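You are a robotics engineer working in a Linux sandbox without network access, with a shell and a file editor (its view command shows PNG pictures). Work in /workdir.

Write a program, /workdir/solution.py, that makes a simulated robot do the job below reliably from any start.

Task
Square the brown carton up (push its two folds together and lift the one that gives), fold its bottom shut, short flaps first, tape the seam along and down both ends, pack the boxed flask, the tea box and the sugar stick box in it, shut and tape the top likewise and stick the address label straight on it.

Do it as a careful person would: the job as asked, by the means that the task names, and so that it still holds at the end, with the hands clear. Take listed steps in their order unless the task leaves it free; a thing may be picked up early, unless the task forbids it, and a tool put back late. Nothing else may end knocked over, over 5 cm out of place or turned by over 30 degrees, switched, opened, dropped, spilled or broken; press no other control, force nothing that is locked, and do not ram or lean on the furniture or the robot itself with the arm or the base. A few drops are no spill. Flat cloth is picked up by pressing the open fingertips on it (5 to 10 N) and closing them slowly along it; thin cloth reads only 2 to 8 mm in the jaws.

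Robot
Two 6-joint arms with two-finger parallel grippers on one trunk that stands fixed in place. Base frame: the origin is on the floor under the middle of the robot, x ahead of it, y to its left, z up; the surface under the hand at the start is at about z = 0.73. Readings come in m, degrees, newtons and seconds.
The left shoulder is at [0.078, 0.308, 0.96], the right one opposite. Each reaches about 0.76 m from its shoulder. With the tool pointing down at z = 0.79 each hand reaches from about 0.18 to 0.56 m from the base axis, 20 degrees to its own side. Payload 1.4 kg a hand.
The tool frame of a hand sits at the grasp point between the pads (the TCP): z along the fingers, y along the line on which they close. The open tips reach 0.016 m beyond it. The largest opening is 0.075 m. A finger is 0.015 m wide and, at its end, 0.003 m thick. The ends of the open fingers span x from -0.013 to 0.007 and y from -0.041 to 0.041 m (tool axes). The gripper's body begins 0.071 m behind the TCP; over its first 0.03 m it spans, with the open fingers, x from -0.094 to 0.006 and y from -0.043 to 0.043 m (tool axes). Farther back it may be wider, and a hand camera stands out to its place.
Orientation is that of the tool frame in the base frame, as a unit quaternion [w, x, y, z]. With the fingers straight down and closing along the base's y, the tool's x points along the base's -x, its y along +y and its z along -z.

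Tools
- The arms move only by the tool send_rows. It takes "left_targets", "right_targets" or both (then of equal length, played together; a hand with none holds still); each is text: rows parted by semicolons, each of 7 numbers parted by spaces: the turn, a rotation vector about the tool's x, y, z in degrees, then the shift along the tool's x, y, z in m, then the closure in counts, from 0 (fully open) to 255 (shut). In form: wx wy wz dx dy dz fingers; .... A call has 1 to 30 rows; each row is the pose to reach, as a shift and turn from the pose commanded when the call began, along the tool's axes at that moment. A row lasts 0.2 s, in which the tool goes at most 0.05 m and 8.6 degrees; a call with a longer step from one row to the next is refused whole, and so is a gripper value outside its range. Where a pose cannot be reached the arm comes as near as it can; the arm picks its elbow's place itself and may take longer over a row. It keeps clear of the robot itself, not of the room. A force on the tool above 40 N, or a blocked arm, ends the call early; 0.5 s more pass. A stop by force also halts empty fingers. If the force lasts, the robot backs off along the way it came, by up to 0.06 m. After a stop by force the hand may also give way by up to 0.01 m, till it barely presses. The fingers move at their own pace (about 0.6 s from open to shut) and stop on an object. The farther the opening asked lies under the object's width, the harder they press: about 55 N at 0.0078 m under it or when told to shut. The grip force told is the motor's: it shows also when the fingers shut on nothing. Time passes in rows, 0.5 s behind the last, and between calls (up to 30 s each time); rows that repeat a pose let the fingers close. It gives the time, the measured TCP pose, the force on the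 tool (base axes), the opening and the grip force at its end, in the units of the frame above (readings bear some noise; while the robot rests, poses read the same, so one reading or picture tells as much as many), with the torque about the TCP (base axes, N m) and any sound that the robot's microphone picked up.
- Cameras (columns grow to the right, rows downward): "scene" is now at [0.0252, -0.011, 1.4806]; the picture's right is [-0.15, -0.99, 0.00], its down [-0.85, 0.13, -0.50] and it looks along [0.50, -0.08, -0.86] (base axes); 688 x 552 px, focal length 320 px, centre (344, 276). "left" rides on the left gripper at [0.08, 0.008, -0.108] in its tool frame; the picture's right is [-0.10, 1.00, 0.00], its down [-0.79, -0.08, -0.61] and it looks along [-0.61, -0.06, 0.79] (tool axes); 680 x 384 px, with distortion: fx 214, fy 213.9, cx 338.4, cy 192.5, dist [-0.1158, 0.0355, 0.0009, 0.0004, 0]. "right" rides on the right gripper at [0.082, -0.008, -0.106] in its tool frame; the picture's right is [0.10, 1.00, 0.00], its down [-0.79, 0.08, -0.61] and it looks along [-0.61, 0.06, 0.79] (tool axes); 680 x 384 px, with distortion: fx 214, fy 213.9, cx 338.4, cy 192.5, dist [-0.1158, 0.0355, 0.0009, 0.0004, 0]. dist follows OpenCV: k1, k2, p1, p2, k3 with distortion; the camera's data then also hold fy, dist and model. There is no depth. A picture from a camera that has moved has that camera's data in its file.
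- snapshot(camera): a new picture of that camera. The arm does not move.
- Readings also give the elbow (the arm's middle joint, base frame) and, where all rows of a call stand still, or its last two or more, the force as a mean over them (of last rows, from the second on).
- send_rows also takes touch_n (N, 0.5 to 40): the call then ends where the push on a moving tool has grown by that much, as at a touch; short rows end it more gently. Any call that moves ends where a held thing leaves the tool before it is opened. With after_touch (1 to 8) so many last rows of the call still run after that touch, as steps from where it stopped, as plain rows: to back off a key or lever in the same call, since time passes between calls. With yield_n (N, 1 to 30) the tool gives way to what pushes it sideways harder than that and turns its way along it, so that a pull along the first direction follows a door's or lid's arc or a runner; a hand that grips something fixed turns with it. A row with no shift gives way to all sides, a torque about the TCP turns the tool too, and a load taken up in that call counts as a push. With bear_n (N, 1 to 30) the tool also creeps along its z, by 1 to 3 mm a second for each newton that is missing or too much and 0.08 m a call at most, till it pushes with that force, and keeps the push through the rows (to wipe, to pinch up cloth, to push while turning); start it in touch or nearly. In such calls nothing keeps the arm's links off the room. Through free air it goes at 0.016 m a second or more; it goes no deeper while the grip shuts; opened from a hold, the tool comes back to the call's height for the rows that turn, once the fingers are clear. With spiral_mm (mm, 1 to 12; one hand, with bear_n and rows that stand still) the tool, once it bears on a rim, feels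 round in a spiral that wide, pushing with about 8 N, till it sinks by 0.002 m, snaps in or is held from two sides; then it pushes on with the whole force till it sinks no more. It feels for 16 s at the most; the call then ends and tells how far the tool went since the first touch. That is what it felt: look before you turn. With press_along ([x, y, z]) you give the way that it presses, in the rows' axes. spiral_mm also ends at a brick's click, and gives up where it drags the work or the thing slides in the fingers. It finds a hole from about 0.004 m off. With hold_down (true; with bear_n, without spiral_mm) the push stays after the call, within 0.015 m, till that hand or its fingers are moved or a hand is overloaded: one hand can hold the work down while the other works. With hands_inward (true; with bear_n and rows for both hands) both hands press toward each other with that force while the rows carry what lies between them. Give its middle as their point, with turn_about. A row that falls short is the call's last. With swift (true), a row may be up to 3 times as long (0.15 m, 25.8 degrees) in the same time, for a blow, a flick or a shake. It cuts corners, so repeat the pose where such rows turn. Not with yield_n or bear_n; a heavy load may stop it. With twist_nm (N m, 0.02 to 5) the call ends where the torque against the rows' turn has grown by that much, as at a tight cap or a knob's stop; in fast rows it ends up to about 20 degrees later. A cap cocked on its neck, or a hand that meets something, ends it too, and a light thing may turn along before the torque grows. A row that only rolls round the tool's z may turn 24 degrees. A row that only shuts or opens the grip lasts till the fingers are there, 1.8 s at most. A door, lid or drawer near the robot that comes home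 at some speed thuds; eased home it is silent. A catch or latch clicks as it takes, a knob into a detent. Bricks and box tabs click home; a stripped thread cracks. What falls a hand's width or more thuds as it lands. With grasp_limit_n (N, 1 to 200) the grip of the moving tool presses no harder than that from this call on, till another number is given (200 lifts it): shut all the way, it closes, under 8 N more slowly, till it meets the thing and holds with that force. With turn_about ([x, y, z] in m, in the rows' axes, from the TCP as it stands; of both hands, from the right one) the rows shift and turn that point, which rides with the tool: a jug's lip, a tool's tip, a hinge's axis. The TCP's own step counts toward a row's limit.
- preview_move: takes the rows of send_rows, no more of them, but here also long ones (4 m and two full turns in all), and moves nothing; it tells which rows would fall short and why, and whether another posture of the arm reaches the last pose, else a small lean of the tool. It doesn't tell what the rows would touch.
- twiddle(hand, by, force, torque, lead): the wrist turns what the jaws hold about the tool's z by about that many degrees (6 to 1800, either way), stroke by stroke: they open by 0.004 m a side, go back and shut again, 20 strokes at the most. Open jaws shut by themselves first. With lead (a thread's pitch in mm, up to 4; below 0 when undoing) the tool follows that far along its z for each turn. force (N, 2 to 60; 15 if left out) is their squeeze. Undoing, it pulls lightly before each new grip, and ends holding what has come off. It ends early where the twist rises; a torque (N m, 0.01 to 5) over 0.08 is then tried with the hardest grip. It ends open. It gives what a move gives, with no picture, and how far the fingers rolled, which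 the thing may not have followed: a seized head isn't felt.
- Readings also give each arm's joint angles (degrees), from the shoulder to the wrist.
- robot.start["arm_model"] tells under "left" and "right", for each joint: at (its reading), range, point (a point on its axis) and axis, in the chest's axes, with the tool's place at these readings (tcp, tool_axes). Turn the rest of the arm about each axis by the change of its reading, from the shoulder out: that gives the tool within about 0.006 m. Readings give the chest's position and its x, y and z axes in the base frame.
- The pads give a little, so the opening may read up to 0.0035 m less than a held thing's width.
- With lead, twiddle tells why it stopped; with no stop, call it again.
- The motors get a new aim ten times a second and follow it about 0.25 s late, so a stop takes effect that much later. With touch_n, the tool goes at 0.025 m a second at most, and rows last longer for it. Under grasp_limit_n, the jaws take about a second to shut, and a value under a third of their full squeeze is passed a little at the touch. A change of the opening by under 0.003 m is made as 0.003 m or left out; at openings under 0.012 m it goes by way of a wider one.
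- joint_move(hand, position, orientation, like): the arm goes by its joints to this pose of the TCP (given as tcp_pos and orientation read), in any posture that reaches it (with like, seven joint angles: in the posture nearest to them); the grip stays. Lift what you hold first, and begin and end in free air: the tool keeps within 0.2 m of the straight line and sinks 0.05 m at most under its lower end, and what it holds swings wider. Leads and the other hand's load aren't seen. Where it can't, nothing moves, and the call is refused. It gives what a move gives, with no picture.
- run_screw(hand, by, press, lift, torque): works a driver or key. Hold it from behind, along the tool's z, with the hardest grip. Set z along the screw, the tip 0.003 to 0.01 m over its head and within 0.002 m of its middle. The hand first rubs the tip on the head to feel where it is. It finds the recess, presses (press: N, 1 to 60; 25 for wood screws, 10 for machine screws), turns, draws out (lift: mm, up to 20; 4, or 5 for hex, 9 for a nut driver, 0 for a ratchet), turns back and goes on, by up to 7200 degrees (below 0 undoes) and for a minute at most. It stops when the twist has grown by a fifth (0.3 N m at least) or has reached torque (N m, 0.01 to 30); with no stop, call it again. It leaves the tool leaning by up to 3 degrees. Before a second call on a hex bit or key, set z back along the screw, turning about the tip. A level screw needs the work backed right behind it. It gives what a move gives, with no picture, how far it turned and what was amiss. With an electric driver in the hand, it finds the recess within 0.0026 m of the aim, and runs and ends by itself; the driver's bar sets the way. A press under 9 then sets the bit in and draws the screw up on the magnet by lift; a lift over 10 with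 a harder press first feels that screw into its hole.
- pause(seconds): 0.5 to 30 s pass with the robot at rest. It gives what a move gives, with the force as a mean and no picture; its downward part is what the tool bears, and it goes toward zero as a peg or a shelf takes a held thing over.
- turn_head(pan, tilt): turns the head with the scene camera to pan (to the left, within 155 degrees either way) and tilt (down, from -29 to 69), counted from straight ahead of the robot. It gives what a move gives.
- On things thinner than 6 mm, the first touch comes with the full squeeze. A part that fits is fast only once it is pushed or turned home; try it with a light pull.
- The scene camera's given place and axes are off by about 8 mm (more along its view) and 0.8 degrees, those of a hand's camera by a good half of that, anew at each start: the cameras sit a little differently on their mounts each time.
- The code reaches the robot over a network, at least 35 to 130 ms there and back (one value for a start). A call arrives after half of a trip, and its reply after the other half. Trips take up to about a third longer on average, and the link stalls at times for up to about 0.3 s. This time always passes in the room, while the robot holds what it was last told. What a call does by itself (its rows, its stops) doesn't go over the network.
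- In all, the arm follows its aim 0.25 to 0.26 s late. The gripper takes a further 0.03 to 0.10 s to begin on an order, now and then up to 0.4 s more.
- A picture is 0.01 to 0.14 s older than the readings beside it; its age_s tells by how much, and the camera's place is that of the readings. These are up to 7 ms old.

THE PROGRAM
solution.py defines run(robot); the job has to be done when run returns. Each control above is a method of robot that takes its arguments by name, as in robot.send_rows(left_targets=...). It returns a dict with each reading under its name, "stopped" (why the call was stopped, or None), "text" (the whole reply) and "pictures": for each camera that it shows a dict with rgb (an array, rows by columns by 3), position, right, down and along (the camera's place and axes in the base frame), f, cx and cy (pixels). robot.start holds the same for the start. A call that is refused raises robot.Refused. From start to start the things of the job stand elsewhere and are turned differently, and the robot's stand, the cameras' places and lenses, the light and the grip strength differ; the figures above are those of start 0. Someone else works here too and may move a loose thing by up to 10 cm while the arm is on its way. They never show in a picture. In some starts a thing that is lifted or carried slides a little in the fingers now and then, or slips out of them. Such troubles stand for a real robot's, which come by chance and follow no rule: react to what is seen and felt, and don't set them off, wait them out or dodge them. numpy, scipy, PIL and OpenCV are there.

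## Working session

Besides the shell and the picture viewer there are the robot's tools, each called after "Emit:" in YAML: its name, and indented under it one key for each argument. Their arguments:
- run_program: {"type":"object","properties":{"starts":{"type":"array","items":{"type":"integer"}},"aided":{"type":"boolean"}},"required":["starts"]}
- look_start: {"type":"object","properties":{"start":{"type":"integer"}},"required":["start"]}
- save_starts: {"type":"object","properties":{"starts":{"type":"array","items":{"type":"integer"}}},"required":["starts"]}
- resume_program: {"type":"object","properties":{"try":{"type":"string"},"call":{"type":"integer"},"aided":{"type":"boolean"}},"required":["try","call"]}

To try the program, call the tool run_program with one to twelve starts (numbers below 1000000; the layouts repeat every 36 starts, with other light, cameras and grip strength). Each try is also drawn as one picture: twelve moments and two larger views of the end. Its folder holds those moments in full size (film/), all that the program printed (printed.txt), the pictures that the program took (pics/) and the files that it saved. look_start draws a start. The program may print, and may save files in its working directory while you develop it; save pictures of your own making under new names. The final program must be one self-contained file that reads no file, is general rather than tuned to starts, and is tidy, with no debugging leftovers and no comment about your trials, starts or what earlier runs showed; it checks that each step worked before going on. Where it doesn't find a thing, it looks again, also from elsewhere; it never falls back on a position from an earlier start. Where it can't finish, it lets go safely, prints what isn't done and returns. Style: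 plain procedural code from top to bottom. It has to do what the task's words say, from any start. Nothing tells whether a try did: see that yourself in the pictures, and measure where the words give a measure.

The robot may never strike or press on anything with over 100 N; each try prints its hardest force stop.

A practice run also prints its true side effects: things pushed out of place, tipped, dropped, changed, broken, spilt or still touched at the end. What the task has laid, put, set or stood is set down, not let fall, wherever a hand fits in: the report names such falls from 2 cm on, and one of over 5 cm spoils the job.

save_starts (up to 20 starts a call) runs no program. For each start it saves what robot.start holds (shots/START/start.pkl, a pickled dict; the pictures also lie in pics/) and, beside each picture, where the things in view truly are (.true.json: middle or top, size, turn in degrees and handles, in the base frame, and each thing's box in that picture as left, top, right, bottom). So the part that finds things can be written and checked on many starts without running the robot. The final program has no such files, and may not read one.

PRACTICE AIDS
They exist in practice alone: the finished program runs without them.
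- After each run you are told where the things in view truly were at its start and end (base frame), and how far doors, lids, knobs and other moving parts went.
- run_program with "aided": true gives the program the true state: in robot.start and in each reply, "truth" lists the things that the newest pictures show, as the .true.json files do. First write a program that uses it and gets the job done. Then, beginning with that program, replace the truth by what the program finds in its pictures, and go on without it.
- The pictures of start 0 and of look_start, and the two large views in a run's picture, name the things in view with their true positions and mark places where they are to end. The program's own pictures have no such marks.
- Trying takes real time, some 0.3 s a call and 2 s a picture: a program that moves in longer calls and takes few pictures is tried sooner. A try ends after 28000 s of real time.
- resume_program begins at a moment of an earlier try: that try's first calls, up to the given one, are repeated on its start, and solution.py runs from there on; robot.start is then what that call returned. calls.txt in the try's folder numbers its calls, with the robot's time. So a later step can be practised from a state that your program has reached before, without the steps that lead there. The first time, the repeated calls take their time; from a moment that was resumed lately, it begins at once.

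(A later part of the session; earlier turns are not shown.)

View /workdir/v/tapes.png

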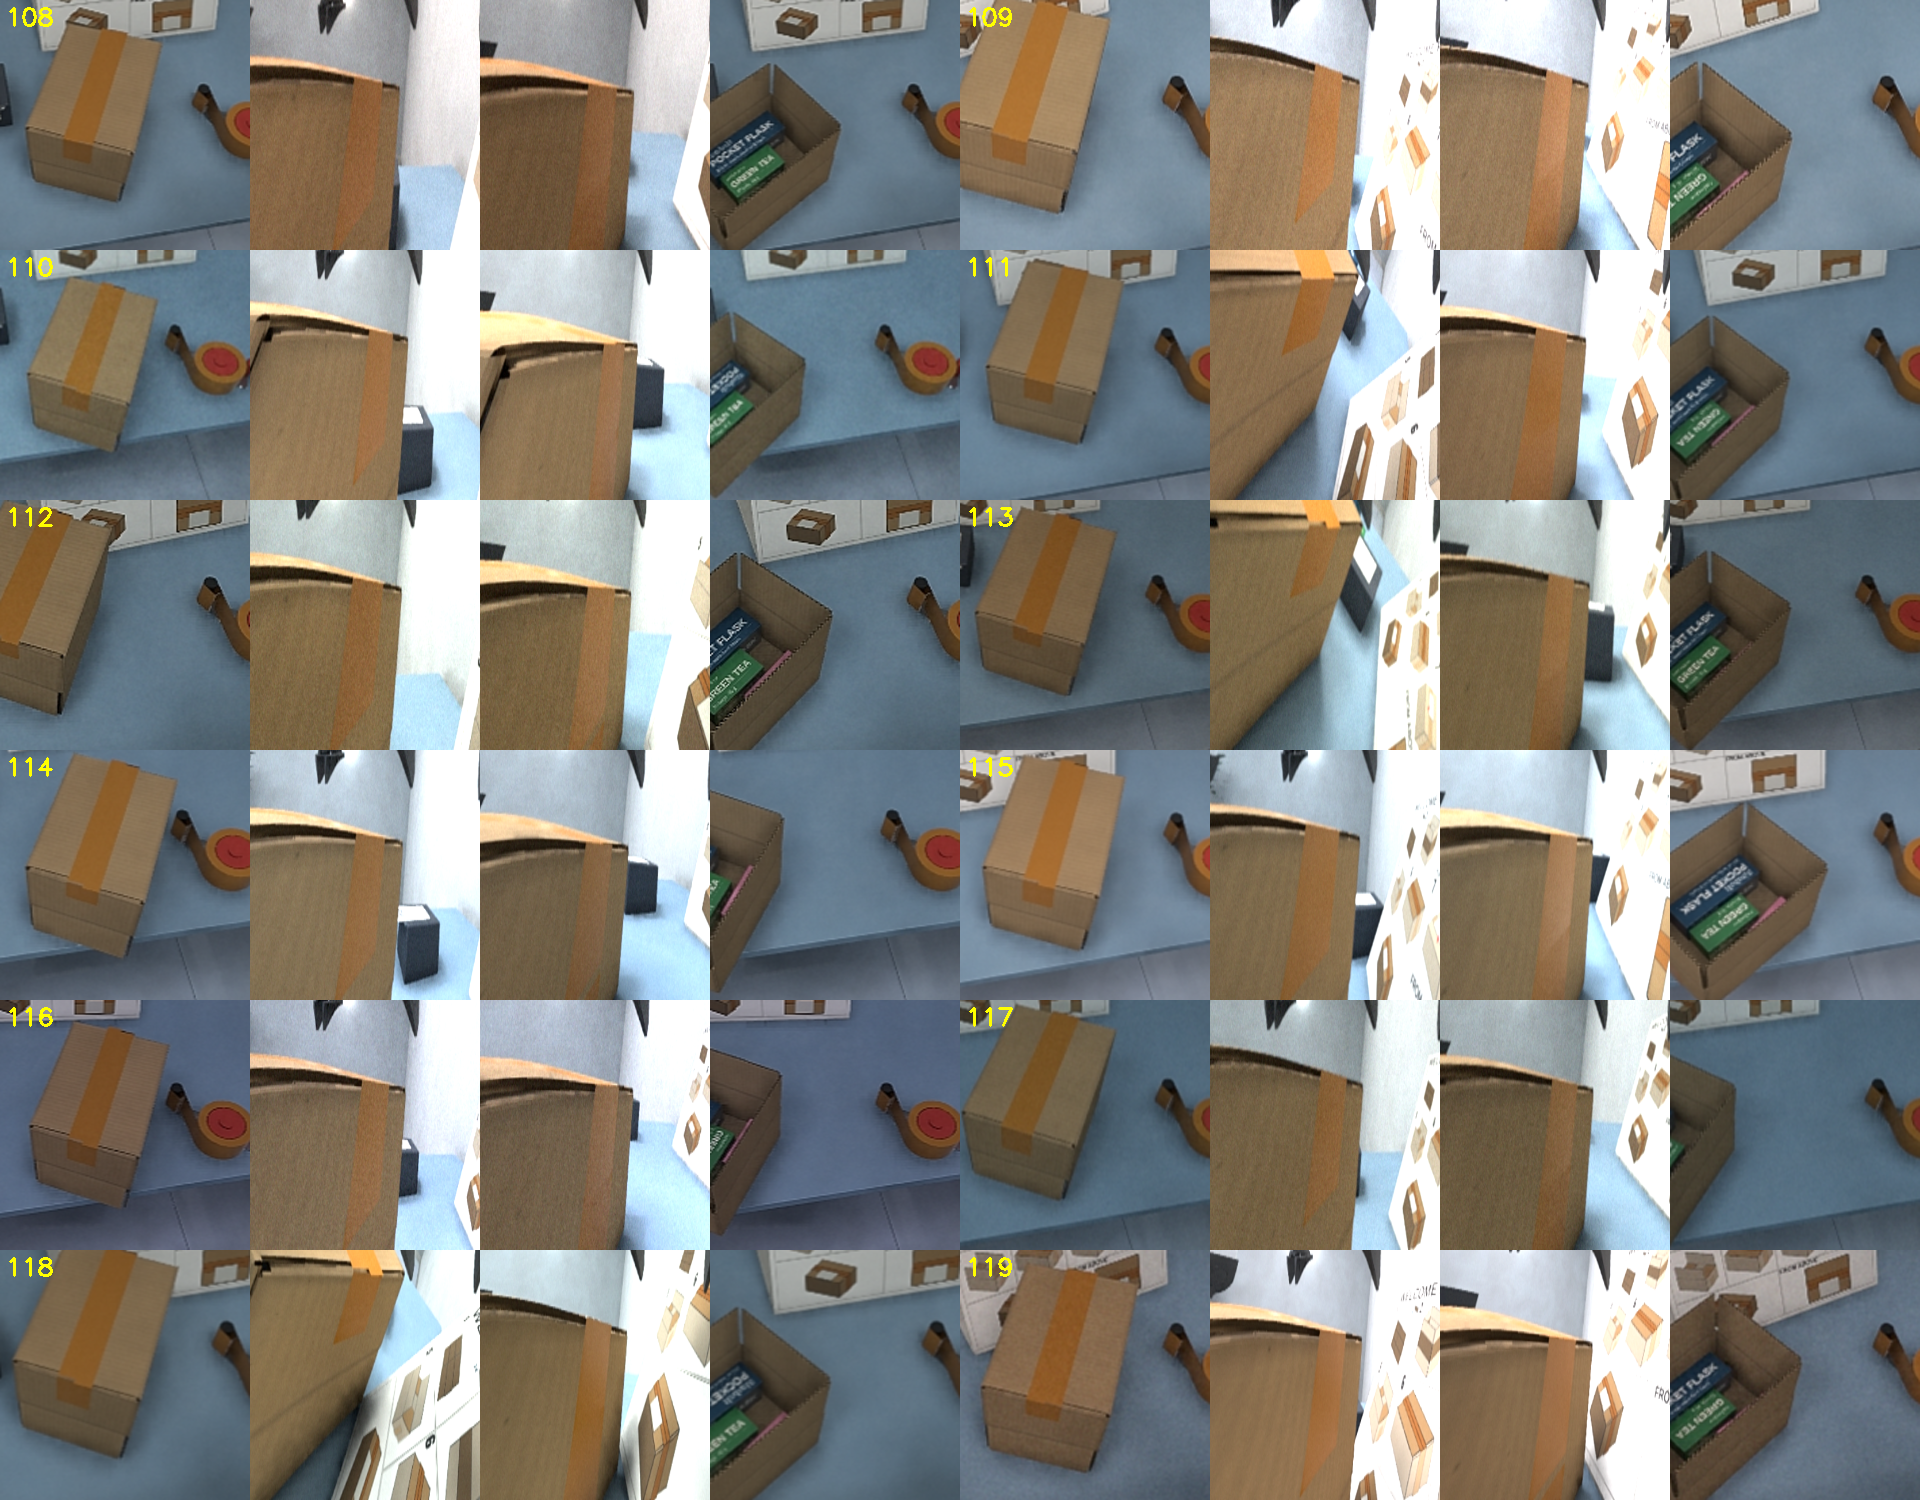

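Emit:
run_program:
  starts: [120,121,122,123,124,125,126,127,128,129,130,131]

```text
start 120: the program ran to its end; ended at 897 s after 499 calls; force stops 0; side effects: none; picture: runs/125_start120/film.png
truly, at the start (base frame, m): brown carton middle [0.479, -0.23, 0.732], turned -71.0 degrees; boxed flask middle [0.332, 0.095, 0.757], turned -86.0 degrees; brown carton inside top [0.437, -0.244, 0.818], turned -71.0 degrees; tea box middle [0.459, 0.054, 0.751], turned 18.0 degrees; sugar stick box middle [0.479, 0.201, 0.747], turned -163.0 degrees; address label middle [0.635, -0.009, 0.805], turned -86.0 degrees; brown carton left bottom flap middle [0.382, -0.226, 0.739], turned to 0.0 degrees (shut 90.0, open 0.0); brown carton front bottom flap middle [0.39, -0.261, 0.732], turned to 0.0 degrees (shut 90.0, open 0.0); brown carton left wall middle [0.467, -0.196, 0.739], turned to 2.0 degrees (shut 90.0, open 0.0); brown carton back bottom flap middle [0.447, -0.421, 0.742], turned to 0.0 degrees (shut 90.0, open 0.0); brown carton left top flap middle [0.552, -0.167, 0.739], turned to 0.0 degrees (shut 90.0, open 0.0); brown carton front top flap middle [0.567, -0.198, 0.732], turned to 0.0 degrees (shut 90.0, open 0.0); brown carton back wall middle [0.535, -0.39, 0.742], turned to 178.0 degrees (shut 90.0, open 0.0); brown carton back top flap middle [0.624, -0.359, 0.742], turned to 0.0 degrees (shut 90.0, open 0.0)
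truly, at the end (base frame, m): brown carton middle [0.459, -0.346, 0.782], turned 163.0 degrees; sugar stick box middle [0.519, -0.332, 0.755], turned 164.0 degrees; address label middle [0.497, -0.22, 0.835], turned -109.0 degrees; brown carton front top flap middle [0.472, -0.305, 0.833], turned to 90.2 degrees (shut 90.0, open 0.0); brown carton right top flap middle [0.407, -0.237, 0.829], turned to 89.9 degrees (shut 90.0, open 0.0); brown carton right wall middle [0.365, -0.226, 0.782], turned to 87.7 degrees (shut 90.0, open 0.0)
truly, parts that move: brown carton left bottom flap turns from 90 (shut) to 0 (open) degrees: 0 at the start, -0.2 to 139.1 on the way, 89.8 at the end; brown carton front bottom flap turns from 90 (shut) to 0 (open) degrees: 0 at the start, -0.2 to 90.3 on the way, 90 at the end; brown carton left wall turns from 90 (shut) to 0 (open) degrees: 2 at the start, 2 to 135 on the way, 87.7 at the end; brown carton back bottom flap turns from 90 (shut) to 0 (open) degrees: 0 at the start, -8.8 to 90.3 on the way, 90 at the end; brown carton left top flap turns from 90 (shut) to 0 (open) degrees: 0 at the start, -3.2 to 114.3 on the way, 90 at the end; brown carton front top flap turns from 90 (shut) to 0 (open) degrees: 0 at the start, -2.7 to 90.3 on the way, 90.2 at the end; brown carton back wall turns from 90 (shut) to 0 (open) degrees: 178 at the start, 45 to 178 on the way, 92.3 at the end; brown carton back top flap turns from 90 (shut) to 0 (open) degrees: 0 at the start, -1.3 to 90.3 on the way, 90.2 at the end
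The carton is packed, taped and labelled.

start 121: the program ran to its end; ended at 1113 s after 627 calls; force stops 1, the hardest at 40 N; side effects: none; picture: runs/125_start121/film.png
truly, at the start (base frame, m): brown carton middle [0.48, -0.224, 0.732], turned -93.0 degrees; boxed flask middle [0.266, 0.058, 0.757], turned 96.0 degrees; brown carton inside top [0.436, -0.222, 0.818], turned -93.0 degrees; tea box middle [0.403, 0.119, 0.751], turned 27.0 degrees; sugar stick box middle [0.395, -0.005, 0.747], turned -134.0 degrees; address label middle [0.513, 0.06, 0.805], turned -90.0 degrees; brown carton left bottom flap middle [0.392, -0.185, 0.739], turned to 0.0 degrees (shut 90.0, open 0.0); brown carton front bottom flap middle [0.387, -0.22, 0.732], turned to 0.0 degrees (shut 90.0, open 0.0); brown carton left wall middle [0.482, -0.189, 0.739], turned to 2.0 degrees (shut 90.0, open 0.0); brown carton back bottom flap middle [0.379, -0.389, 0.742], turned to 0.0 degrees (shut 90.0, open 0.0); brown carton back wall middle [0.473, -0.394, 0.742], turned to 178.0 degrees (shut 90.0, open 0.0); brown carton left top flap middle [0.572, -0.193, 0.739], turned to 0.0 degrees (shut 90.0, open 0.0); brown carton front top flap middle [0.574, -0.228, 0.732], turned to 0.0 degrees (shut 90.0, open 0.0); brown carton back top flap middle [0.566, -0.398, 0.742], turned to 0.0 degrees (shut 90.0, open 0.0); label feeder middle [0.539, 0.06, 0.767], turned -90.0 degrees
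truly, at the end (base frame, m): brown carton middle [0.42, -0.278, 0.782], turned 149.0 degrees; sugar stick box middle [0.479, -0.275, 0.755], turned 148.0 degrees; address label middle [0.49, -0.164, 0.835], turned -122.0 degrees; red tape gun middle [0.443, -0.65, 0.759], turned 11.0 degrees; brown carton front top flap middle [0.443, -0.241, 0.833], turned to 90.2 degrees (shut 90.0, open 0.0)
truly, parts that move: brown carton left bottom flap turns from 90 (shut) to 0 (open) degrees: 0 at the start, 0 to 122.1 on the way, 89.7 at the end; brown carton front bottom flap turns from 90 (shut) to 0 (open) degrees: 0 at the start, -0.7 to 90.3 on the way, 90 at the end; brown carton left wall turns from 90 (shut) to 0 (open) degrees: 2 at the start, 2 to 110.8 on the way, 87.7 at the end; brown carton back bottom flap turns from 90 (shut) to 0 (open) degrees: 0 at the start, -7.7 to 90.3 on the way, 90 at the end; brown carton back wall turns from 90 (shut) to 0 (open) degrees: 178 at the start, 69.2 to 178 on the way, 92.3 at the end; brown carton left top flap turns from 90 (shut) to 0 (open) degrees: 0 at the start, -6.9 to 112.2 on the way, 89.9 at the end; brown carton front top flap turns from 90 (shut) to 0 (open) degrees: 0 at the start, -3.1 to 90.3 on the way, 90.2 at the end; brown carton back top flap turns from 90 (shut) to 0 (open) degrees: 0 at the start, -1.5 to 90.3 on the way, 90.2 at the end
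Trying to square the carton: stopped in row 5 (left hand): the held thing left the tool; the commanded pose is now the measured one.
Trying to square the carton: stopped in row 6 (left hand): the held thing left the tool; the commanded pose is now the measured one.
Trying to square the carton: the fingers aren't at the folds.
Trying to square the carton: the fingers aren't at the folds.
Trying to pack the sugar: stopped in row 6 (left hand): the held thing left the tool; the commanded pose is now the measured one.
Trying to shut and tape the top: stopped in row 5 (right hand): the force on the tool passed its limit at 40 N (the readings are from after the stop); the commanded pose is now the measured one.
The carton is packed, taped and labelled.

start 122: the program ran to its end; ended at 932 s after 507 calls; force stops 0; side effects: none; picture: runs/125_start122/film.png
truly, at the start (base frame, m): boxed flask middle [0.309, 0.176, 0.757], turned -90.0 degrees; brown carton inside top [0.396, -0.087, 0.818], turned -105.0 degrees; tea box middle [0.41, 0.232, 0.751], turned -85.0 degrees; sugar stick box middle [0.568, 0.097, 0.747], turned 5.0 degrees; address label middle [0.618, 0.211, 0.805], turned -91.0 degrees; brown carton back bottom flap middle [0.304, -0.238, 0.742], turned to 0.0 degrees (shut 90.0, open 0.0); brown carton front bottom flap middle [0.348, -0.074, 0.732], turned to 0.0 degrees (shut 90.0, open 0.0); brown carton left bottom flap middle [0.361, -0.041, 0.739], turned to 0.0 degrees (shut 90.0, open 0.0); brown carton back wall middle [0.395, -0.262, 0.742], turned to 178.0 degrees (shut 90.0, open 0.0); brown carton left wall middle [0.448, -0.064, 0.739], turned to 2.0 degrees (shut 90.0, open 0.0); brown carton back top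 flap middle [0.485, -0.287, 0.742], turned to 0.0 degrees (shut 90.0, open 0.0); brown carton front top flap middle [0.53, -0.123, 0.732], turned to 0.0 degrees (shut 90.0, open 0.0); brown carton left top flap middle [0.535, -0.088, 0.739], turned to 0.0 degrees (shut 90.0, open 0.0); label feeder middle [0.644, 0.211, 0.767], turned -91.0 degrees
truly, at the end (base frame, m): brown carton middle [0.422, -0.207, 0.782], turned 154.0 degrees; brown carton inside top [0.461, -0.129, 0.738], turned 154.0 degrees; sugar stick box middle [0.484, -0.202, 0.755], turned -24.0 degrees; address label middle [0.48, -0.09, 0.835], turned -116.0 degrees
truly, parts that move: brown carton back bottom flap turns from 90 (shut) to 0 (open) degrees: 0 at the start, -7.4 to 90.3 on the way, 90 at the end; brown carton front bottom flap turns from 90 (shut) to 0 (open) degrees: 0 at the start, -1.3 to 90.3 on the way, 90 at the end; brown carton left bottom flap turns from 90 (shut) to 0 (open) degrees: 0 at the start, -0.4 to 126.2 on the way, 89.8 at the end; brown carton back wall turns from 90 (shut) to 0 (open) degrees: 178 at the start, 68.4 to 178 on the way, 91.9 at the end; brown carton left wall turns from 90 (shut) to 0 (open) degrees: 2 at the start, 2 to 111.6 on the way, 88.1 at the end; brown carton back top flap turns from 90 (shut) to 0 (open) degrees: 0 at the start, -1.8 to 90.3 on the way, 90.2 at the end; brown carton front top flap turns from 90 (shut) to 0 (open) degrees: 0 at the start, -1.7 to 90.3 on the way, 90.2 at the end; brown carton left top flap turns from 90 (shut) to 0 (open) degrees: 0 at the start, -4 to 115.1 on the way, 90 at the end
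The carton is packed, taped and labelled.

start 123: the program ran to its end; ended at 65 s after 74 calls; force stops 0; side effects: none; picture: runs/125_start123/film.png
truly, at the start (base frame, m): brown carton middle [0.449, -0.279, 0.732], turned -81.0 degrees; boxed flask middle [0.358, 0.031, 0.757], turned -94.0 degrees; brown carton inside top [0.405, -0.286, 0.818], turned -81.0 degrees; tea box middle [0.484, 0.11, 0.751], turned -26.0 degrees; sugar stick box middle [0.523, -0.069, 0.747], turned 8.0 degrees; address label middle [0.62, 0.083, 0.805], turned -96.0 degrees; brown carton left bottom flap middle [0.355, -0.258, 0.739], turned to 0.0 degrees (shut 90.0, open 0.0); brown carton front bottom flap middle [0.357, -0.293, 0.732], turned to 0.0 degrees (shut 90.0, open 0.0); brown carton left wall middle [0.444, -0.244, 0.739], turned to 2.0 degrees (shut 90.0, open 0.0); brown carton left top flap middle [0.533, -0.231, 0.739], turned to 0.0 degrees (shut 90.0, open 0.0); brown carton back bottom flap middle [0.382, -0.461, 0.742], turned to 0.0 degrees (shut 90.0, open 0.0); brown carton front top flap middle [0.542, -0.265, 0.732], turned to 0.0 degrees (shut 90.0, open 0.0); brown carton back wall middle [0.475, -0.447, 0.742], turned to 178.0 degrees (shut 90.0, open 0.0); brown carton back top flap middle [0.568, -0.433, 0.742], turned to 0.0 degrees (shut 90.0, open 0.0)
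truly, at the end (base frame, m): brown carton middle [0.449, -0.279, 0.732], turned -81.0 degrees; boxed flask middle [0.358, 0.031, 0.757], turned -94.0 degrees; brown carton inside top [0.405, -0.286, 0.818], turned -81.0 degrees; tea box middle [0.484, 0.11, 0.751], turned -26.0 degrees; sugar stick box middle [0.523, -0.069, 0.747], turned 8.0 degrees; address label middle [0.62, 0.083, 0.805], turned -96.0 degrees; brown carton back bottom flap middle [0.382, -0.461, 0.742], turned to 0.0 degrees (shut 90.0, open 0.0); brown carton right bottom flap middle [0.391, -0.495, 0.735], turned to -0.0 degrees (shut 90.0, open 0.0); brown carton back wall middle [0.475, -0.447, 0.742], turned to 178.0 degrees (shut 90.0, open 0.0); brown carton front bottom flap middle [0.357, -0.293, 0.732], turned to 0.0 degrees (shut 90.0, open 0.0); brown carton left bottom flap middle [0.355, -0.258, 0.739], turned to 0.0 degrees (shut 90.0, open 0.0)
truly, parts that move: brown carton left bottom flap turns from 90 (shut) to 0 (open) degrees: 0 at the start, 0 to 0 on the way, 0 at the end; brown carton front bottom flap turns from 90 (shut) to 0 (open) degrees: 0 at the start, 0 to 0 on the way, 0 at the end; brown carton left wall turns from 90 (shut) to 0 (open) degrees: 2 at the start, 2 to 2 on the way, 2 at the end; brown carton left top flap turns from 90 (shut) to 0 (open) degrees: 0 at the start, 0 to 0 on the way, 0 at the end; brown carton back bottom flap turns from 90 (shut) to 0 (open) degrees: 0 at the start, 0 to 0 on the way, 0 at the end; brown carton front top flap turns from 90 (shut) to 0 (open) degrees: 0 at the start, 0 to 0 on the way, 0 at the end; brown carton back wall turns from 90 (shut) to 0 (open) degrees: 178 at the start, 178 to 178 on the way, 178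 at the end; brown carton back top flap turns from 90 (shut) to 0 (open) degrees: 0 at the start, 0 to 0 on the way, 0 at the end
Trying to find the things: can't find the leaflet.
Trying to find the things: can't find the leaflet.
Trying to find the things: can't find the leaflet.
Trying to find the things: can't find the leaflet.
Trying to find the things: can't find the leaflet.
Trying to find the things: can't find the leaflet.
Not done: find the things, square the carton, stand it bottom up, shut and tape the bottom, lay it on its end, stand it upright, pack the flask, pack the tea, pack the sugar, shut and tape the top, put the gun back, stick the label on.

start 124: the program ran to its end; ended at 893 s after 496 calls; force stops 0; side effects: none; picture: runs/125_start124/film.png
truly, at the start (base frame, m): boxed flask middle [0.318, 0.051, 0.757], turned 84.0 degrees; brown carton inside top [0.452, -0.183, 0.818], turned -103.0 degrees; tea box middle [0.459, 0.156, 0.751], turned -5.0 degrees; sugar stick box middle [0.444, -0.003, 0.747], turned -9.0 degrees; address label middle [0.609, 0.086, 0.805], turned -102.0 degrees; brown carton front bottom flap middle [0.404, -0.172, 0.732], turned to 0.0 degrees (shut 90.0, open 0.0); brown carton left bottom flap middle [0.415, -0.139, 0.739], turned to 0.0 degrees (shut 90.0, open 0.0); brown carton back bottom flap middle [0.366, -0.338, 0.742], turned to 0.0 degrees (shut 90.0, open 0.0); brown carton left wall middle [0.503, -0.159, 0.739], turned to 2.0 degrees (shut 90.0, open 0.0); brown carton right bottom flap middle [0.362, -0.373, 0.735], turned to -0.0 degrees (shut 90.0, open 0.0); brown carton back wall middle [0.458, -0.359, 0.742], turned to 178.0 degrees (shut 90.0, open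 0.0); brown carton left top flap middle [0.591, -0.178, 0.739], turned to 0.0 degrees (shut 90.0, open 0.0); brown carton front top flap middle [0.587, -0.214, 0.732], turned to 0.0 degrees (shut 90.0, open 0.0); brown carton back top flap middle [0.549, -0.379, 0.742], turned to 0.0 degrees (shut 90.0, open 0.0); leaflet middle [0.766, -0.242, 0.863], turned -106.0 degrees; label feeder middle [0.635, 0.081, 0.767], turned -102.0 degrees
truly, at the end (base frame, m): brown carton middle [0.448, -0.232, 0.782], turned 149.0 degrees; brown carton inside top [0.492, -0.158, 0.738], turned 149.0 degrees; sugar stick box middle [0.515, -0.234, 0.755], turned -31.0 degrees; address label middle [0.515, -0.123, 0.835], turned -121.0 degrees; red tape gun middle [0.531, -0.609, 0.759], turned -14.0 degrees
truly, parts that move: brown carton front bottom flap turns from 90 (shut) to 0 (open) degrees: 0 at the start, -1 to 90.3 on the way, 90 at the end; brown carton left bottom flap turns from 90 (shut) to 0 (open) degrees: 0 at the start, 0 to 127 on the way, 89.8 at the end; brown carton back bottom flap turns from 90 (shut) to 0 (open) degrees: 0 at the start, -7.9 to 90.3 on the way, 90 at the end; brown carton left wall turns from 90 (shut) to 0 (open) degrees: 2 at the start, 2 to 107 on the way, 87.7 at the end; brown carton right bottom flap turns from 90 (shut) to 0 (open) degrees: -0 at the start, -0 to 121.2 on the way, 89.7 at the end; brown carton back wall turns from 90 (shut) to 0 (open) degrees: 178 at the start, 73 to 178 on the way, 92.3 at the end; brown carton left top flap turns from 90 (shut) to 0 (open) degrees: 0 at the start, -3.9 to 109.8 on the way, 90 at the end; brown carton front top flap turns from 90 (shut) to 0 (open) degrees: 0 at the start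, -1.9 to 90.3 on the way, 90.2 at the end
The carton is packed, taped and labelled.

start 125: the program ran to its end; ended at 993 s after 525 calls; force stops 0; side effects: none; picture: runs/125_start125/film.png
truly, at the start (base frame, m): boxed flask middle [0.378, 0.095, 0.757], turned -90.0 degrees; brown carton inside top [0.443, -0.165, 0.818], turned -90.0 degrees; tea box middle [0.502, 0.211, 0.751], turned -57.0 degrees; sugar stick box middle [0.532, 0.002, 0.747], turned 166.0 degrees; address label middle [0.613, 0.11, 0.805], turned -90.0 degrees; brown carton front bottom flap middle [0.394, -0.165, 0.732], turned to 0.0 degrees (shut 90.0, open 0.0); brown carton left bottom flap middle [0.398, -0.13, 0.739], turned to 0.0 degrees (shut 90.0, open 0.0); brown carton back bottom flap middle [0.394, -0.335, 0.742], turned to 0.0 degrees (shut 90.0, open 0.0); brown carton left wall middle [0.488, -0.13, 0.739], turned to 2.0 degrees (shut 90.0, open 0.0); brown carton back wall middle [0.488, -0.335, 0.742], turned to 178.0 degrees (shut 90.0, open 0.0); brown carton left top flap middle [0.578, -0.13, 0.739], turned to 0.0 degrees (shut 90.0, open 0.0); brown carton front top flap middle [0.582, -0.165, 0.732], turned to 0.0 degrees (shut 90.0, open 0.0); brown carton back top flap middle [0.582, -0.335, 0.742], turned to 0.0 degrees (shut 90.0, open 0.0); label feeder middle [0.639, 0.11, 0.767], turned -90.0 degrees
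truly, at the end (base frame, m): brown carton middle [0.433, -0.255, 0.782], turned 150.0 degrees; brown carton inside top [0.477, -0.18, 0.738], turned 150.0 degrees; sugar stick box middle [0.491, -0.256, 0.755], turned 152.0 degrees; address label middle [0.495, -0.137, 0.835], turned -122.0 degrees; red tape gun middle [0.544, -0.591, 0.759], turned 13.0 degrees
truly, parts that move: brown carton front bottom flap turns from 90 (shut) to 0 (open) degrees: 0 at the start, -0.8 to 90.3 on the way, 90 at the end; brown carton left bottom flap turns from 90 (shut) to 0 (open) degrees: 0 at the start, -0.4 to 120.8 on the way, 89.8 at the end; brown carton back bottom flap turns from 90 (shut) to 0 (open) degrees: 0 at the start, -7.6 to 90.3 on the way, 90 at the end; brown carton left wall turns from 90 (shut) to 0 (open) degrees: 2 at the start, 2 to 105.3 on the way, 87.7 at the end; brown carton back wall turns from 90 (shut) to 0 (open) degrees: 178 at the start, 74.7 to 178 on the way, 92.3 at the end; brown carton left top flap turns from 90 (shut) to 0 (open) degrees: 0 at the start, -4.9 to 115.2 on the way, 90 at the end; brown carton front top flap turns from 90 (shut) to 0 (open) degrees: 0 at the start, -1.7 to 90.3 on the way, 90.2 at the end; brown carton back top flap turns from 90 (shut) to 0 (open) degrees: 0 at the start, -1.9 to 90.3 on the way, 90.2 at the end
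Trying to pack the flask: stopped in row 5 (left hand): the held thing left the tool; the commanded pose is now the measured one.
Trying to put the gun back: stopped in row 7 (right hand): the held thing left the tool; the commanded pose is now the measured one.
The carton is packed, taped and labelled.

start 126: the program ran to its end; ended at 945 s after 500 calls; force stops 0; side effects: none; picture: runs/125_start126/film.png
truly, at the start (base frame, m): brown carton middle [0.487, -0.173, 0.732], turned -73.0 degrees; boxed flask middle [0.385, 0.124, 0.757], turned -87.0 degrees; brown carton inside top [0.444, -0.186, 0.818], turned -73.0 degrees; tea box middle [0.515, 0.17, 0.751], turned 89.0 degrees; sugar stick box middle [0.508, 0.028, 0.747], turned 25.0 degrees; address label middle [0.677, 0.02, 0.805], turned -88.0 degrees; brown carton left bottom flap middle [0.39, -0.166, 0.739], turned to 0.0 degrees (shut 90.0, open 0.0); brown carton front bottom flap middle [0.397, -0.201, 0.732], turned to 0.0 degrees (shut 90.0, open 0.0); brown carton left wall middle [0.476, -0.14, 0.739], turned to 2.0 degrees (shut 90.0, open 0.0); brown carton back bottom flap middle [0.446, -0.363, 0.742], turned to 0.0 degrees (shut 90.0, open 0.0); brown carton back wall middle [0.536, -0.336, 0.742], turned to 178.0 degrees (shut 90.0, open 0.0); brown carton left top flap middle [0.562, -0.114, 0.739], turned to 0.0 degrees (shut 90.0, open 0.0); brown carton front top flap middle [0.576, -0.146, 0.732], turned to 0.0 degrees (shut 90.0, open 0.0); brown carton back top flap middle [0.626, -0.309, 0.742], turned to 0.0 degrees (shut 90.0, open 0.0)
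truly, at the end (base frame, m): brown carton middle [0.467, -0.225, 0.782], turned 151.0 degrees; sugar stick box middle [0.525, -0.218, 0.755], turned -28.0 degrees; address label middle [0.677, 0.02, 0.805], turned -88.0 degrees; red tape gun middle [0.491, -0.494, 0.759], turned -131.0 degrees
truly, parts that move: brown carton left bottom flap turns from 90 (shut) to 0 (open) degrees: 0 at the start, -0.2 to 109 on the way, 89.8 at the end; brown carton front bottom flap turns from 90 (shut) to 0 (open) degrees: 0 at the start, -1.5 to 90.3 on the way, 90 at the end; brown carton left wall turns from 90 (shut) to 0 (open) degrees: 2 at the start, 2 to 104.8 on the way, 87.7 at the end; brown carton back bottom flap turns from 90 (shut) to 0 (open) degrees: 0 at the start, -8.4 to 90.3 on the way, 90 at the end; brown carton back wall turns from 90 (shut) to 0 (open) degrees: 178 at the start, 75.2 to 178 on the way, 92.3 at the end; brown carton left top flap turns from 90 (shut) to 0 (open) degrees: 0 at the start, -3.4 to 114.5 on the way, 90 at the end; brown carton front top flap turns from 90 (shut) to 0 (open) degrees: 0 at the start, -3.9 to 90.3 on the way, 90.2 at the end; brown carton back top flap turns from 90 (shut) to 0 (open) degrees: 0 at the start, -1.4 to 90.3 on the way, 90.2 at the end
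Trying to put the gun back: the right hand doesn't get there.
Trying to put the gun back: the right hand doesn't get there.
Trying to put the gun back: the right hand doesn't get there.
Trying to put the gun back: the right hand doesn't get there.
Trying to put the gun back: the right hand doesn't get there.
Trying to put the gun back: the right hand doesn't get there.
Not done: put the gun back, stick the label on.

start 127: the program ran to its end; ended at 968 s after 534 calls; force stops 0; side effects: none; picture: runs/125_start127/film.png
truly, at the start (base frame, m): brown carton middle [0.433, -0.255, 0.732], turned -88.0 degrees; boxed flask middle [0.329, 0.039, 0.757], turned -86.0 degrees; brown carton inside top [0.389, -0.257, 0.818], turned -88.0 degrees; tea box middle [0.446, 0.152, 0.751], turned 112.0 degrees; sugar stick box middle [0.445, -0.056, 0.747], turned 18.0 degrees; address label middle [0.581, -0.009, 0.805], turned -71.0 degrees; brown carton left bottom flap middle [0.342, -0.224, 0.739], turned to 0.0 degrees (shut 90.0, open 0.0); brown carton front bottom flap middle [0.34, -0.259, 0.732], turned to 0.0 degrees (shut 90.0, open 0.0); brown carton left wall middle [0.432, -0.22, 0.739], turned to 2.0 degrees (shut 90.0, open 0.0); brown carton back bottom flap middle [0.346, -0.429, 0.742], turned to 0.0 degrees (shut 90.0, open 0.0); brown carton left top flap middle [0.522, -0.217, 0.739], turned to 0.0 degrees (shut 90.0, open 0.0); brown carton front top flap middle [0.527, -0.252, 0.732], turned to 0.0 degrees (shut 90.0, open 0.0); brown carton back wall middle [0.44, -0.425, 0.742], turned to 178.0 degrees (shut 90.0, open 0.0); brown carton back top flap middle [0.534, -0.422, 0.742], turned to 0.0 degrees (shut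 90.0, open 0.0); label feeder middle [0.605, -0.001, 0.767], turned -71.0 degrees
truly, at the end (base frame, m): brown carton middle [0.38, -0.392, 0.782], turned 152.0 degrees; sugar stick box middle [0.444, -0.389, 0.755], turned -26.0 degrees; address label middle [0.442, -0.277, 0.836], turned -118.0 degrees; brown carton front top flap middle [0.4, -0.353, 0.833], turned to 90.2 degrees (shut 90.0, open 0.0); brown carton right top flap middle [0.349, -0.276, 0.829], turned to 89.9 degrees (shut 90.0, open 0.0); brown carton right wall middle [0.311, -0.257, 0.782], turned to 88.4 degrees (shut 90.0, open 0.0); brown carton back top flap middle [0.437, -0.274, 0.833], turned to 90.2 degrees (shut 90.0, open 0.0); brown carton right bottom flap middle [0.349, -0.276, 0.735], turned to 89.7 degrees (shut 90.0, open 0.0); red tape gun middle [0.527, -0.672, 0.759], turned 1.0 degrees
truly, parts that move: brown carton left bottom flap turns from 90 (shut) to 0 (open) degrees: 0 at the start, 0 to 119.4 on the way, 89.8 at the end; brown carton front bottom flap turns from 90 (shut) to 0 (open) degrees: 0 at the start, -0.5 to 90.3 on the way, 90 at the end; brown carton left wall turns from 90 (shut) to 0 (open) degrees: 2 at the start, 2 to 135 on the way, 88.4 at the end; brown carton back bottom flap turns from 90 (shut) to 0 (open) degrees: 0 at the start, -9.3 to 90.3 on the way, 90 at the end; brown carton left top flap turns from 90 (shut) to 0 (open) degrees: 0 at the start, -3.8 to 113.6 on the way, 90 at the end; brown carton front top flap turns from 90 (shut) to 0 (open) degrees: 0 at the start, -2.4 to 90.3 on the way, 90.2 at the end; brown carton back wall turns from 90 (shut) to 0 (open) degrees: 178 at the start, 45 to 178 on the way, 91.6 at the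 end; brown carton back top flap turns from 90 (shut) to 0 (open) degrees: 0 at the start, -1.5 to 90.3 on the way, 90.2 at the end
Trying to square the carton: the sugar was moved.
Trying to shut and tape the bottom: stopped in row 8 (right hand): the held thing left the tool; the commanded pose is now the measured one.
Trying to shut and tape the bottom: stopped in row 28 (right hand): the held thing left the tool; the commanded pose is now the measured one.
The carton is packed, taped and labelled.

start 128: the program ran to its end; ended at 906 s after 479 calls; force stops 0; side effects: none; picture: runs/125_start128/film.png
truly, at the start (base frame, m): boxed flask middle [0.428, 0.095, 0.757], turned -90.0 degrees; brown carton inside top [0.493, -0.165, 0.818], turned -90.0 degrees; tea box middle [0.511, 0.235, 0.751], turned 14.0 degrees; sugar stick box middle [0.541, 0.037, 0.747], turned 115.0 degrees; address label middle [0.663, 0.11, 0.805], turned -90.0 degrees; brown carton left bottom flap middle [0.448, -0.13, 0.739], turned to 0.0 degrees (shut 90.0, open 0.0); brown carton front bottom flap middle [0.444, -0.165, 0.732], turned to 0.0 degrees (shut 90.0, open 0.0); brown carton back bottom flap middle [0.444, -0.335, 0.742], turned to 0.0 degrees (shut 90.0, open 0.0); brown carton left wall middle [0.538, -0.13, 0.739], turned to 2.0 degrees (shut 90.0, open 0.0); brown carton back wall middle [0.538, -0.335, 0.742], turned to 178.0 degrees (shut 90.0, open 0.0); brown carton left top flap middle [0.628, -0.13, 0.739], turned to 0.0 degrees (shut 90.0, open 0.0)
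truly, at the end (base frame, m): brown carton middle [0.436, -0.205, 0.782], turned 152.0 degrees; brown carton inside top [0.477, -0.129, 0.738], turned 152.0 degrees; sugar stick box middle [0.49, -0.197, 0.755], turned 149.0 degrees; address label middle [0.496, -0.088, 0.835], turned -119.0 degrees
truly, parts that move: brown carton left bottom flap turns from 90 (shut) to 0 (open) degrees: 0 at the start, 0 to 109.8 on the way, 89.8 at the end; brown carton front bottom flap turns from 90 (shut) to 0 (open) degrees: 0 at the start, -1.4 to 90.3 on the way, 90 at the end; brown carton back bottom flap turns from 90 (shut) to 0 (open) degrees: 0 at the start, -7.7 to 90.3 on the way, 90 at the end; brown carton left wall turns from 90 (shut) to 0 (open) degrees: 2 at the start, 2 to 135 on the way, 87.7 at the end; brown carton back wall turns from 90 (shut) to 0 (open) degrees: 178 at the start, 45 to 178 on the way, 92.3 at the end; brown carton left top flap turns from 90 (shut) to 0 (open) degrees: 0 at the start, -3.4 to 115.2 on the way, 90 at the end; brown carton front top flap turns from 90 (shut) to 0 (open) degrees: 0 at the start, -2.8 to 90.3 on the way, 90.2 at the end; brown carton back top flap turns from 90 (shut) to 0 (open) degrees: 0 at the start, -1.4 to 90.3 on the way, 90.2 at the end
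The carton is packed, taped and labelled.

start 129: the program ran to its end; ended at 1004 s after 525 calls; force stops 0; side effects: none; picture: runs/125_start129/film.png
truly, at the start (base frame, m): brown carton middle [0.522, -0.238, 0.732], turned -84.0 degrees; boxed flask middle [0.416, 0.023, 0.757], turned -88.0 degrees; brown carton inside top [0.478, -0.242, 0.818], turned -84.0 degrees; tea box middle [0.55, 0.036, 0.751], turned -177.0 degrees; sugar stick box middle [0.706, -0.039, 0.747], turned 0.0 degrees; address label middle [0.68, 0.081, 0.805], turned -68.0 degrees; brown carton left bottom flap middle [0.429, -0.212, 0.739], turned to 0.0 degrees (shut 90.0, open 0.0); brown carton front bottom flap middle [0.429, -0.247, 0.732], turned to 0.0 degrees (shut 90.0, open 0.0); brown carton left wall middle [0.518, -0.203, 0.739], turned to 2.0 degrees (shut 90.0, open 0.0); brown carton back bottom flap middle [0.447, -0.416, 0.742], turned to 0.0 degrees (shut 90.0, open 0.0); brown carton back wall middle [0.54, -0.406, 0.742], turned to 178.0 degrees (shut 90.0, open 0.0); brown carton left top flap middle [0.608, -0.193, 0.739], turned to 0.0 degrees (shut 90.0, open 0.0); brown carton front top flap middle [0.616, -0.228, 0.732], turned to 0.0 degrees (shut 90.0, open 0.0); brown carton back top flap middle [0.634, -0.397, 0.742], turned to 0.0 degrees (shut 90.0, open 0.0)
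truly, at the end (base frame, m): brown carton middle [0.423, -0.296, 0.782], turned 159.0 degrees; sugar stick box middle [0.47, -0.281, 0.755], turned -25.0 degrees; address label middle [0.47, -0.174, 0.835], turned -112.0 degrees; brown carton front top flap middle [0.438, -0.256, 0.833], turned to 90.2 degrees (shut 90.0, open 0.0)
truly, parts that move: brown carton left bottom flap turns from 90 (shut) to 0 (open) degrees: 0 at the start, 0 to 120.9 on the way, 89.8 at the end; brown carton front bottom flap turns from 90 (shut) to 0 (open) degrees: 0 at the start, -1.5 to 90.3 on the way, 90 at the end; brown carton left wall turns from 90 (shut) to 0 (open) degrees: 2 at the start, 2 to 106.7 on the way, 87.7 at the end; brown carton back bottom flap turns from 90 (shut) to 0 (open) degrees: 0 at the start, -7.2 to 90.3 on the way, 90 at the end; brown carton back wall turns from 90 (shut) to 0 (open) degrees: 178 at the start, 73.3 to 178 on the way, 92.3 at the end; brown carton left top flap turns from 90 (shut) to 0 (open) degrees: 0 at the start, -5.8 to 112.5 on the way, 90 at the end; brown carton front top flap turns from 90 (shut) to 0 (open) degrees: 0 at the start, -2.7 to 90.3 on the way, 90.2 at the end; brown carton back top flap turns from 90 (shut) to 0 (open) degrees: 0 at the start, -1.5 to 90.3 on the way, 90.2 at the end
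Trying to put the gun back: stopped in row 5 (right hand): the held thing left the tool; the commanded pose is now the measured one.
The carton is packed, taped and labelled.

start 130: the program ran to its end; ended at 939 s after 499 calls; force stops 0; side effects: none; picture: runs/125_start130/film.png
truly, at the start (base frame, m): brown carton middle [0.445, -0.163, 0.732], turned -85.0 degrees; boxed flask middle [0.38, 0.192, 0.757], turned -95.0 degrees; brown carton inside top [0.401, -0.167, 0.818], turned -85.0 degrees; tea box middle [0.498, 0.166, 0.751], turned -114.0 degrees; sugar stick box middle [0.627, 0.003, 0.747], turned 144.0 degrees; address label middle [0.614, 0.207, 0.805], turned -104.0 degrees; brown carton left bottom flap middle [0.353, -0.136, 0.739], turned to 0.0 degrees (shut 90.0, open 0.0); brown carton front bottom flap middle [0.352, -0.171, 0.732], turned to 0.0 degrees (shut 90.0, open 0.0); brown carton left wall middle [0.442, -0.128, 0.739], turned to 2.0 degrees (shut 90.0, open 0.0); brown carton back bottom flap middle [0.366, -0.34, 0.742], turned to 0.0 degrees (shut 90.0, open 0.0); brown carton left top flap middle [0.532, -0.12, 0.739], turned to 0.0 degrees (shut 90.0, open 0.0); brown carton back wall middle [0.459, -0.332, 0.742], turned to 178.0 degrees (shut 90.0, open 0.0); brown carton front top flap middle [0.539, -0.155, 0.732], turned to 0.0 degrees (shut 90.0, open 0.0); brown carton back top flap middle [0.553, -0.324, 0.742], turned to 0.0 degrees (shut 90.0, open 0.0)
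truly, at the end (base frame, m): brown carton middle [0.442, -0.223, 0.782], turned 147.0 degrees; brown carton inside top [0.489, -0.15, 0.738], turned 147.0 degrees; sugar stick box middle [0.498, -0.219, 0.755], turned -28.0 degrees; address label middle [0.51, -0.114, 0.835], turned -123.0 degrees; red tape gun middle [0.532, -0.554, 0.759], turned 14.0 degrees
truly, parts that move: brown carton left bottom flap turns from 90 (shut) to 0 (open) degrees: 0 at the start, -0.4 to 134.2 on the way, 89.8 at the end; brown carton front bottom flap turns from 90 (shut) to 0 (open) degrees: 0 at the start, -0.6 to 90.3 on the way, 90 at the end; brown carton left wall turns from 90 (shut) to 0 (open) degrees: 2 at the start, 2 to 106.9 on the way, 87.8 at the end; brown carton back bottom flap turns from 90 (shut) to 0 (open) degrees: 0 at the start, -6.6 to 90.3 on the way, 90 at the end; brown carton left top flap turns from 90 (shut) to 0 (open) degrees: 0 at the start, -2.6 to 115.2 on the way, 90 at the end; brown carton back wall turns from 90 (shut) to 0 (open) degrees: 178 at the start, 73.1 to 178 on the way, 92.3 at the end; brown carton front top flap turns from 90 (shut) to 0 (open) degrees: 0 at the start, -2.3 to 90.3 on the way, 90.2 at the end; brown carton back top flap turns from 90 (shut) to 0 (open) degrees: 0 at the start, -1.4 to 90.3 on the way, 90.2 at the end
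Trying to square the carton: the sugar isn't in the jaws.
Trying to pack the flask: stopped in row 6 (left hand): the held thing left the tool; the commanded pose is now the measured one.
The carton is packed, taped and labelled.

start 131: the program ran to its end; ended at 935 s after 524 calls; force stops 0; side effects: none; picture: runs/125_start131/film.png
truly, at the start (base frame, m): brown carton middle [0.409, -0.079, 0.732], turned -86.0 degrees; boxed flask middle [0.372, 0.211, 0.757], turned -90.0 degrees; brown carton inside top [0.364, -0.082, 0.818], turned -86.0 degrees; tea box middle [0.526, 0.362, 0.751], turned 42.0 degrees; sugar stick box middle [0.48, 0.13, 0.747], turned 7.0 degrees; address label middle [0.64, 0.196, 0.805], turned -116.0 degrees; brown carton left bottom flap middle [0.317, -0.05, 0.739], turned to 0.0 degrees (shut 90.0, open 0.0); brown carton front bottom flap middle [0.315, -0.086, 0.732], turned to 0.0 degrees (shut 90.0, open 0.0); brown carton left wall middle [0.406, -0.044, 0.739], turned to 2.0 degrees (shut 90.0, open 0.0); brown carton back bottom flap middle [0.328, -0.255, 0.742], turned to 0.0 degrees (shut 90.0, open 0.0); brown carton left top flap middle [0.496, -0.037, 0.739], turned to 0.0 degrees (shut 90.0, open 0.0); brown carton front top flap middle [0.502, -0.072, 0.732], turned to 0.0 degrees (shut 90.0, open 0.0); brown carton back wall middle [0.421, -0.248, 0.742], turned to 178.0 degrees (shut 90.0, open 0.0); brown carton back top flap middle [0.515, -0.241, 0.742], turned to 0.0 degrees (shut 90.0, open 0.0); label feeder middle [0.663, 0.184, 0.767], turned -116.0 degrees
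truly, at the end (base frame, m): brown carton middle [0.45, -0.228, 0.782], turned 150.0 degrees; brown carton inside top [0.494, -0.153, 0.738], turned 150.0 degrees; sugar stick box middle [0.495, -0.215, 0.754], turned -25.0 degrees; address label middle [0.519, -0.112, 0.835], turned -120.0 degrees
truly, parts that move: brown carton left bottom flap turns from 90 (shut) to 0 (open) degrees: 0 at the start, 0 to 150.1 on the way, 89.7 at the end; brown carton front bottom flap turns from 90 (shut) to 0 (open) degrees: 0 at the start, -1.8 to 90.3 on the way, 90 at the end; brown carton left wall turns from 90 (shut) to 0 (open) degrees: 2 at the start, 2 to 103 on the way, 87.8 at the end; brown carton back bottom flap turns from 90 (shut) to 0 (open) degrees: 0 at the start, -7.1 to 90.3 on the way, 90 at the end; brown carton left top flap turns from 90 (shut) to 0 (open) degrees: 0 at the start, -4 to 115.3 on the way, 89.9 at the end; brown carton front top flap turns from 90 (shut) to 0 (open) degrees: 0 at the start, -4.7 to 90.3 on the way, 90.1 at the end; brown carton back wall turns from 90 (shut) to 0 (open) degrees: 178 at the start, 77 to 178 on the way, 92.2 at the end; brown carton back top flap turns from 90 (shut) to 0 (open) degrees: 0 at the start, -1.7 to 90.3 on the way, 90.2 at the end
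Trying to pack the tea: the tea doesn't get down into the carton.
Trying to pack the tea: the tea doesn't get down into the carton.
The carton is packed, taped and labelled.
```

```bash
cd /workdir; ls runs/125_start123/pics | grep png | tr '\n' ' '; grep -n "leaflet" src/*.py; grep -n "^def " src/2_vision.py src/3_things.py src/8_plan.py src/1_arm.py src/6_pack.py src/7_label.py | awk -F'def ' '{printf "%s%s  ", $1, $2}' | sed 's/src\///g; s/([^)]*)*:/ /g' | fold -w 220
```

```text
000_left.png 000_right.png 000_scene.png 005_scene.png 006_scene.png 008_scene.png 011_scene.png 014_scene.png 017_scene.png 018_scene.png 020_scene.png 023_scene.png 026_scene.png 029_scene.png 030_scene.png 032_scene.png 035_scene.png 038_scene.png 041_scene.png 042_scene.png 044_scene.png 047_scene.png 050_scene.png 053_scene.png 054_scene.png 056_scene.png 059_scene.png 062_scene.png 065_scene.png 066_scene.png 068_scene.png 071_scene.png 074_scene.png src/2_vision.py:242:    if name == "leaflet":
src/2_vision.py:383:    """The colours of the leaflet's drawings of cartons; NaN elsewhere."""
src/2_vision.py:384:    leaflet = outline(view, posed([LEAFLET], *THINGS["leaflet"][0][:2], THINGS["leaflet"][1]))
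src/2_vision.py:385:    return np.where(cv2.dilate(leaflet * (tinted(view, BROWN) > 0), np.ones((5, 5)))[..., None] > 0, view["colour"], np.nan)
src/2_vision.py:537:    names = (*BOXES, "flat", "gun", "feeder", "leaflet")
src/9_run.py:23:    THINGS.update(unseen=(on_table(0.6, -0.2), 0, (0.8, 1.4, 0.08)), leaflet=(on_table(0.7, -0.2), 0, (0.2, 0.8, 0.27)))
2_vision.py:15:project   2_vision.py:20:on_level   2_vision.py:25:corrected   2_vision.py:30:carried   2_vision.py:36:develop   2_vision.py:53:look   2_vision.py:73:distance   2_vision.py:77:tinted   2_vision.py:87:witho
ut_print   2_vision.py:97:in_front   2_vision.py:101:outline   2_vision.py:109:edge_points   2_vision.py:135:fit   2_vision.py:158:climb   2_vision.py:182:locate   2_vision.py:196:share   2_vision.py:201:blobs   2_vision
.py:225:shape   2_vision.py:248:gun_frame   2_vision.py:254:locate_gun   2_vision.py:275:find   2_vision.py:299:find_either_way   2_vision.py:314:find_edges   2_vision.py:323:survey   2_vision.py:338:glance   2_vision.py
:355:carton_parts   2_vision.py:368:carton_at   2_vision.py:373:note_carton   2_vision.py:378:on_rim   2_vision.py:382:drawings   2_vision.py:388:match_carton   2_vision.py:404:accept_carton   2_vision.py:411:find_carton
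   2_vision.py:421:confirm_carton   2_vision.py:435:sprung_back   2_vision.py:440:plausible   2_vision.py:451:recognise_carton   2_vision.py:478:calibrate_scene   2_vision.py:491:take_looks   2_vision.py:501:calibrate_ar
m   2_vision.py:532:get_bearings   3_things.py:11:box_grasp   3_things.py:15:holding(grasp, origin, axes, width=0.0, borne=1.0, push=(0, 0, 0), at=   3_things.py:23:over   3_things.py:27:cover   3_things.py:37:grasp_ease
   3_things.py:41:hovering   3_things.py:47:pick_up   3_things.py:79:vacant   3_things.py:83:put_down   3_things.py:101:put_back   3_things.py:108:lay_flat   3_things.py:131:let_go   3_things.py:142:gun_grasp   3_things.
py:152:leading   3_things.py:164:best_stroke   3_things.py:188:lead_gun   3_things.py:205:shift_gun   3_things.py:220:towing   3_things.py:228:tow   3_things.py:250:dragging   3_things.py:257:drag   3_things.py:276:slide
_to   8_plan.py:3:clear   8_plan.py:10:choose   8_plan.py:27:carton_for_packing   8_plan.py:31:make_plan   8_plan.py:83:parked   8_plan.py:90:shifting_grasp   8_plan.py:105:draw_nearer   8_plan.py:135:parking_moves   8_p
lan.py:157:prepare   1_arm.py:31:check   1_arm.py:38:cos   1_arm.py:42:sin   1_arm.py:46:heading   1_arm.py:50:wrap   1_arm.py:54:turn   1_arm.py:61:rotvec   1_arm.py:65:tool   1_arm.py:70:on_table   1_arm.py:74:block   
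1_arm.py:78:posed   1_arm.py:83:blend   1_arm.py:88:apart   1_arm.py:93:gap   1_arm.py:117:root   1_arm.py:121:forward   1_arm.py:133:inverse   1_arm.py:152:spare   1_arm.py:157:wind_up   1_arm.py:171:way(p, R, width=Non
e, push=(0, 0, 0), at=None, twist=   1_arm.py:177:read_pose   1_arm.py:182:joints   1_arm.py:187:pose   1_arm.py:192:point_of   1_arm.py:197:lag   1_arm.py:202:skew   1_arm.py:207:opening   1_arm.py:211:command   1_arm.p
y:219:trim   1_arm.py:226:untrim   1_arm.py:231:rows_for   1_arm.py:247:follow   1_arm.py:274:settle   1_arm.py:284:gone_limp   1_arm.py:291:resume_after_stop   1_arm.py:302:move   1_arm.py:306:both   1_arm.py:310:body  
 1_arm.py:321:present_body   1_arm.py:325:room   1_arm.py:337:obstacles   1_arm.py:341:route   1_arm.py:396:travel   1_arm.py:418:resting   1_arm.py:423:at_rest   1_arm.py:427:rest   1_arm.py:434:arms_apart   1_arm.py:44
4:ease   6_pack.py:9:packing_grasp   6_pack.py:13:packing_yaw   6_pack.py:20:in_carton   6_pack.py:28:packing_ease   6_pack.py:37:pack   7_label.py:3:pinching   7_label.py:8:at_feeder   7_label.py:14:on_lid   7_label.py:
19:laying   7_label.py:23:dabbing   7_label.py:28:labelling_ease   7_label.py:35:find_label   7_label.py:45:take_label   7_label.py:67:stick_label   
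```

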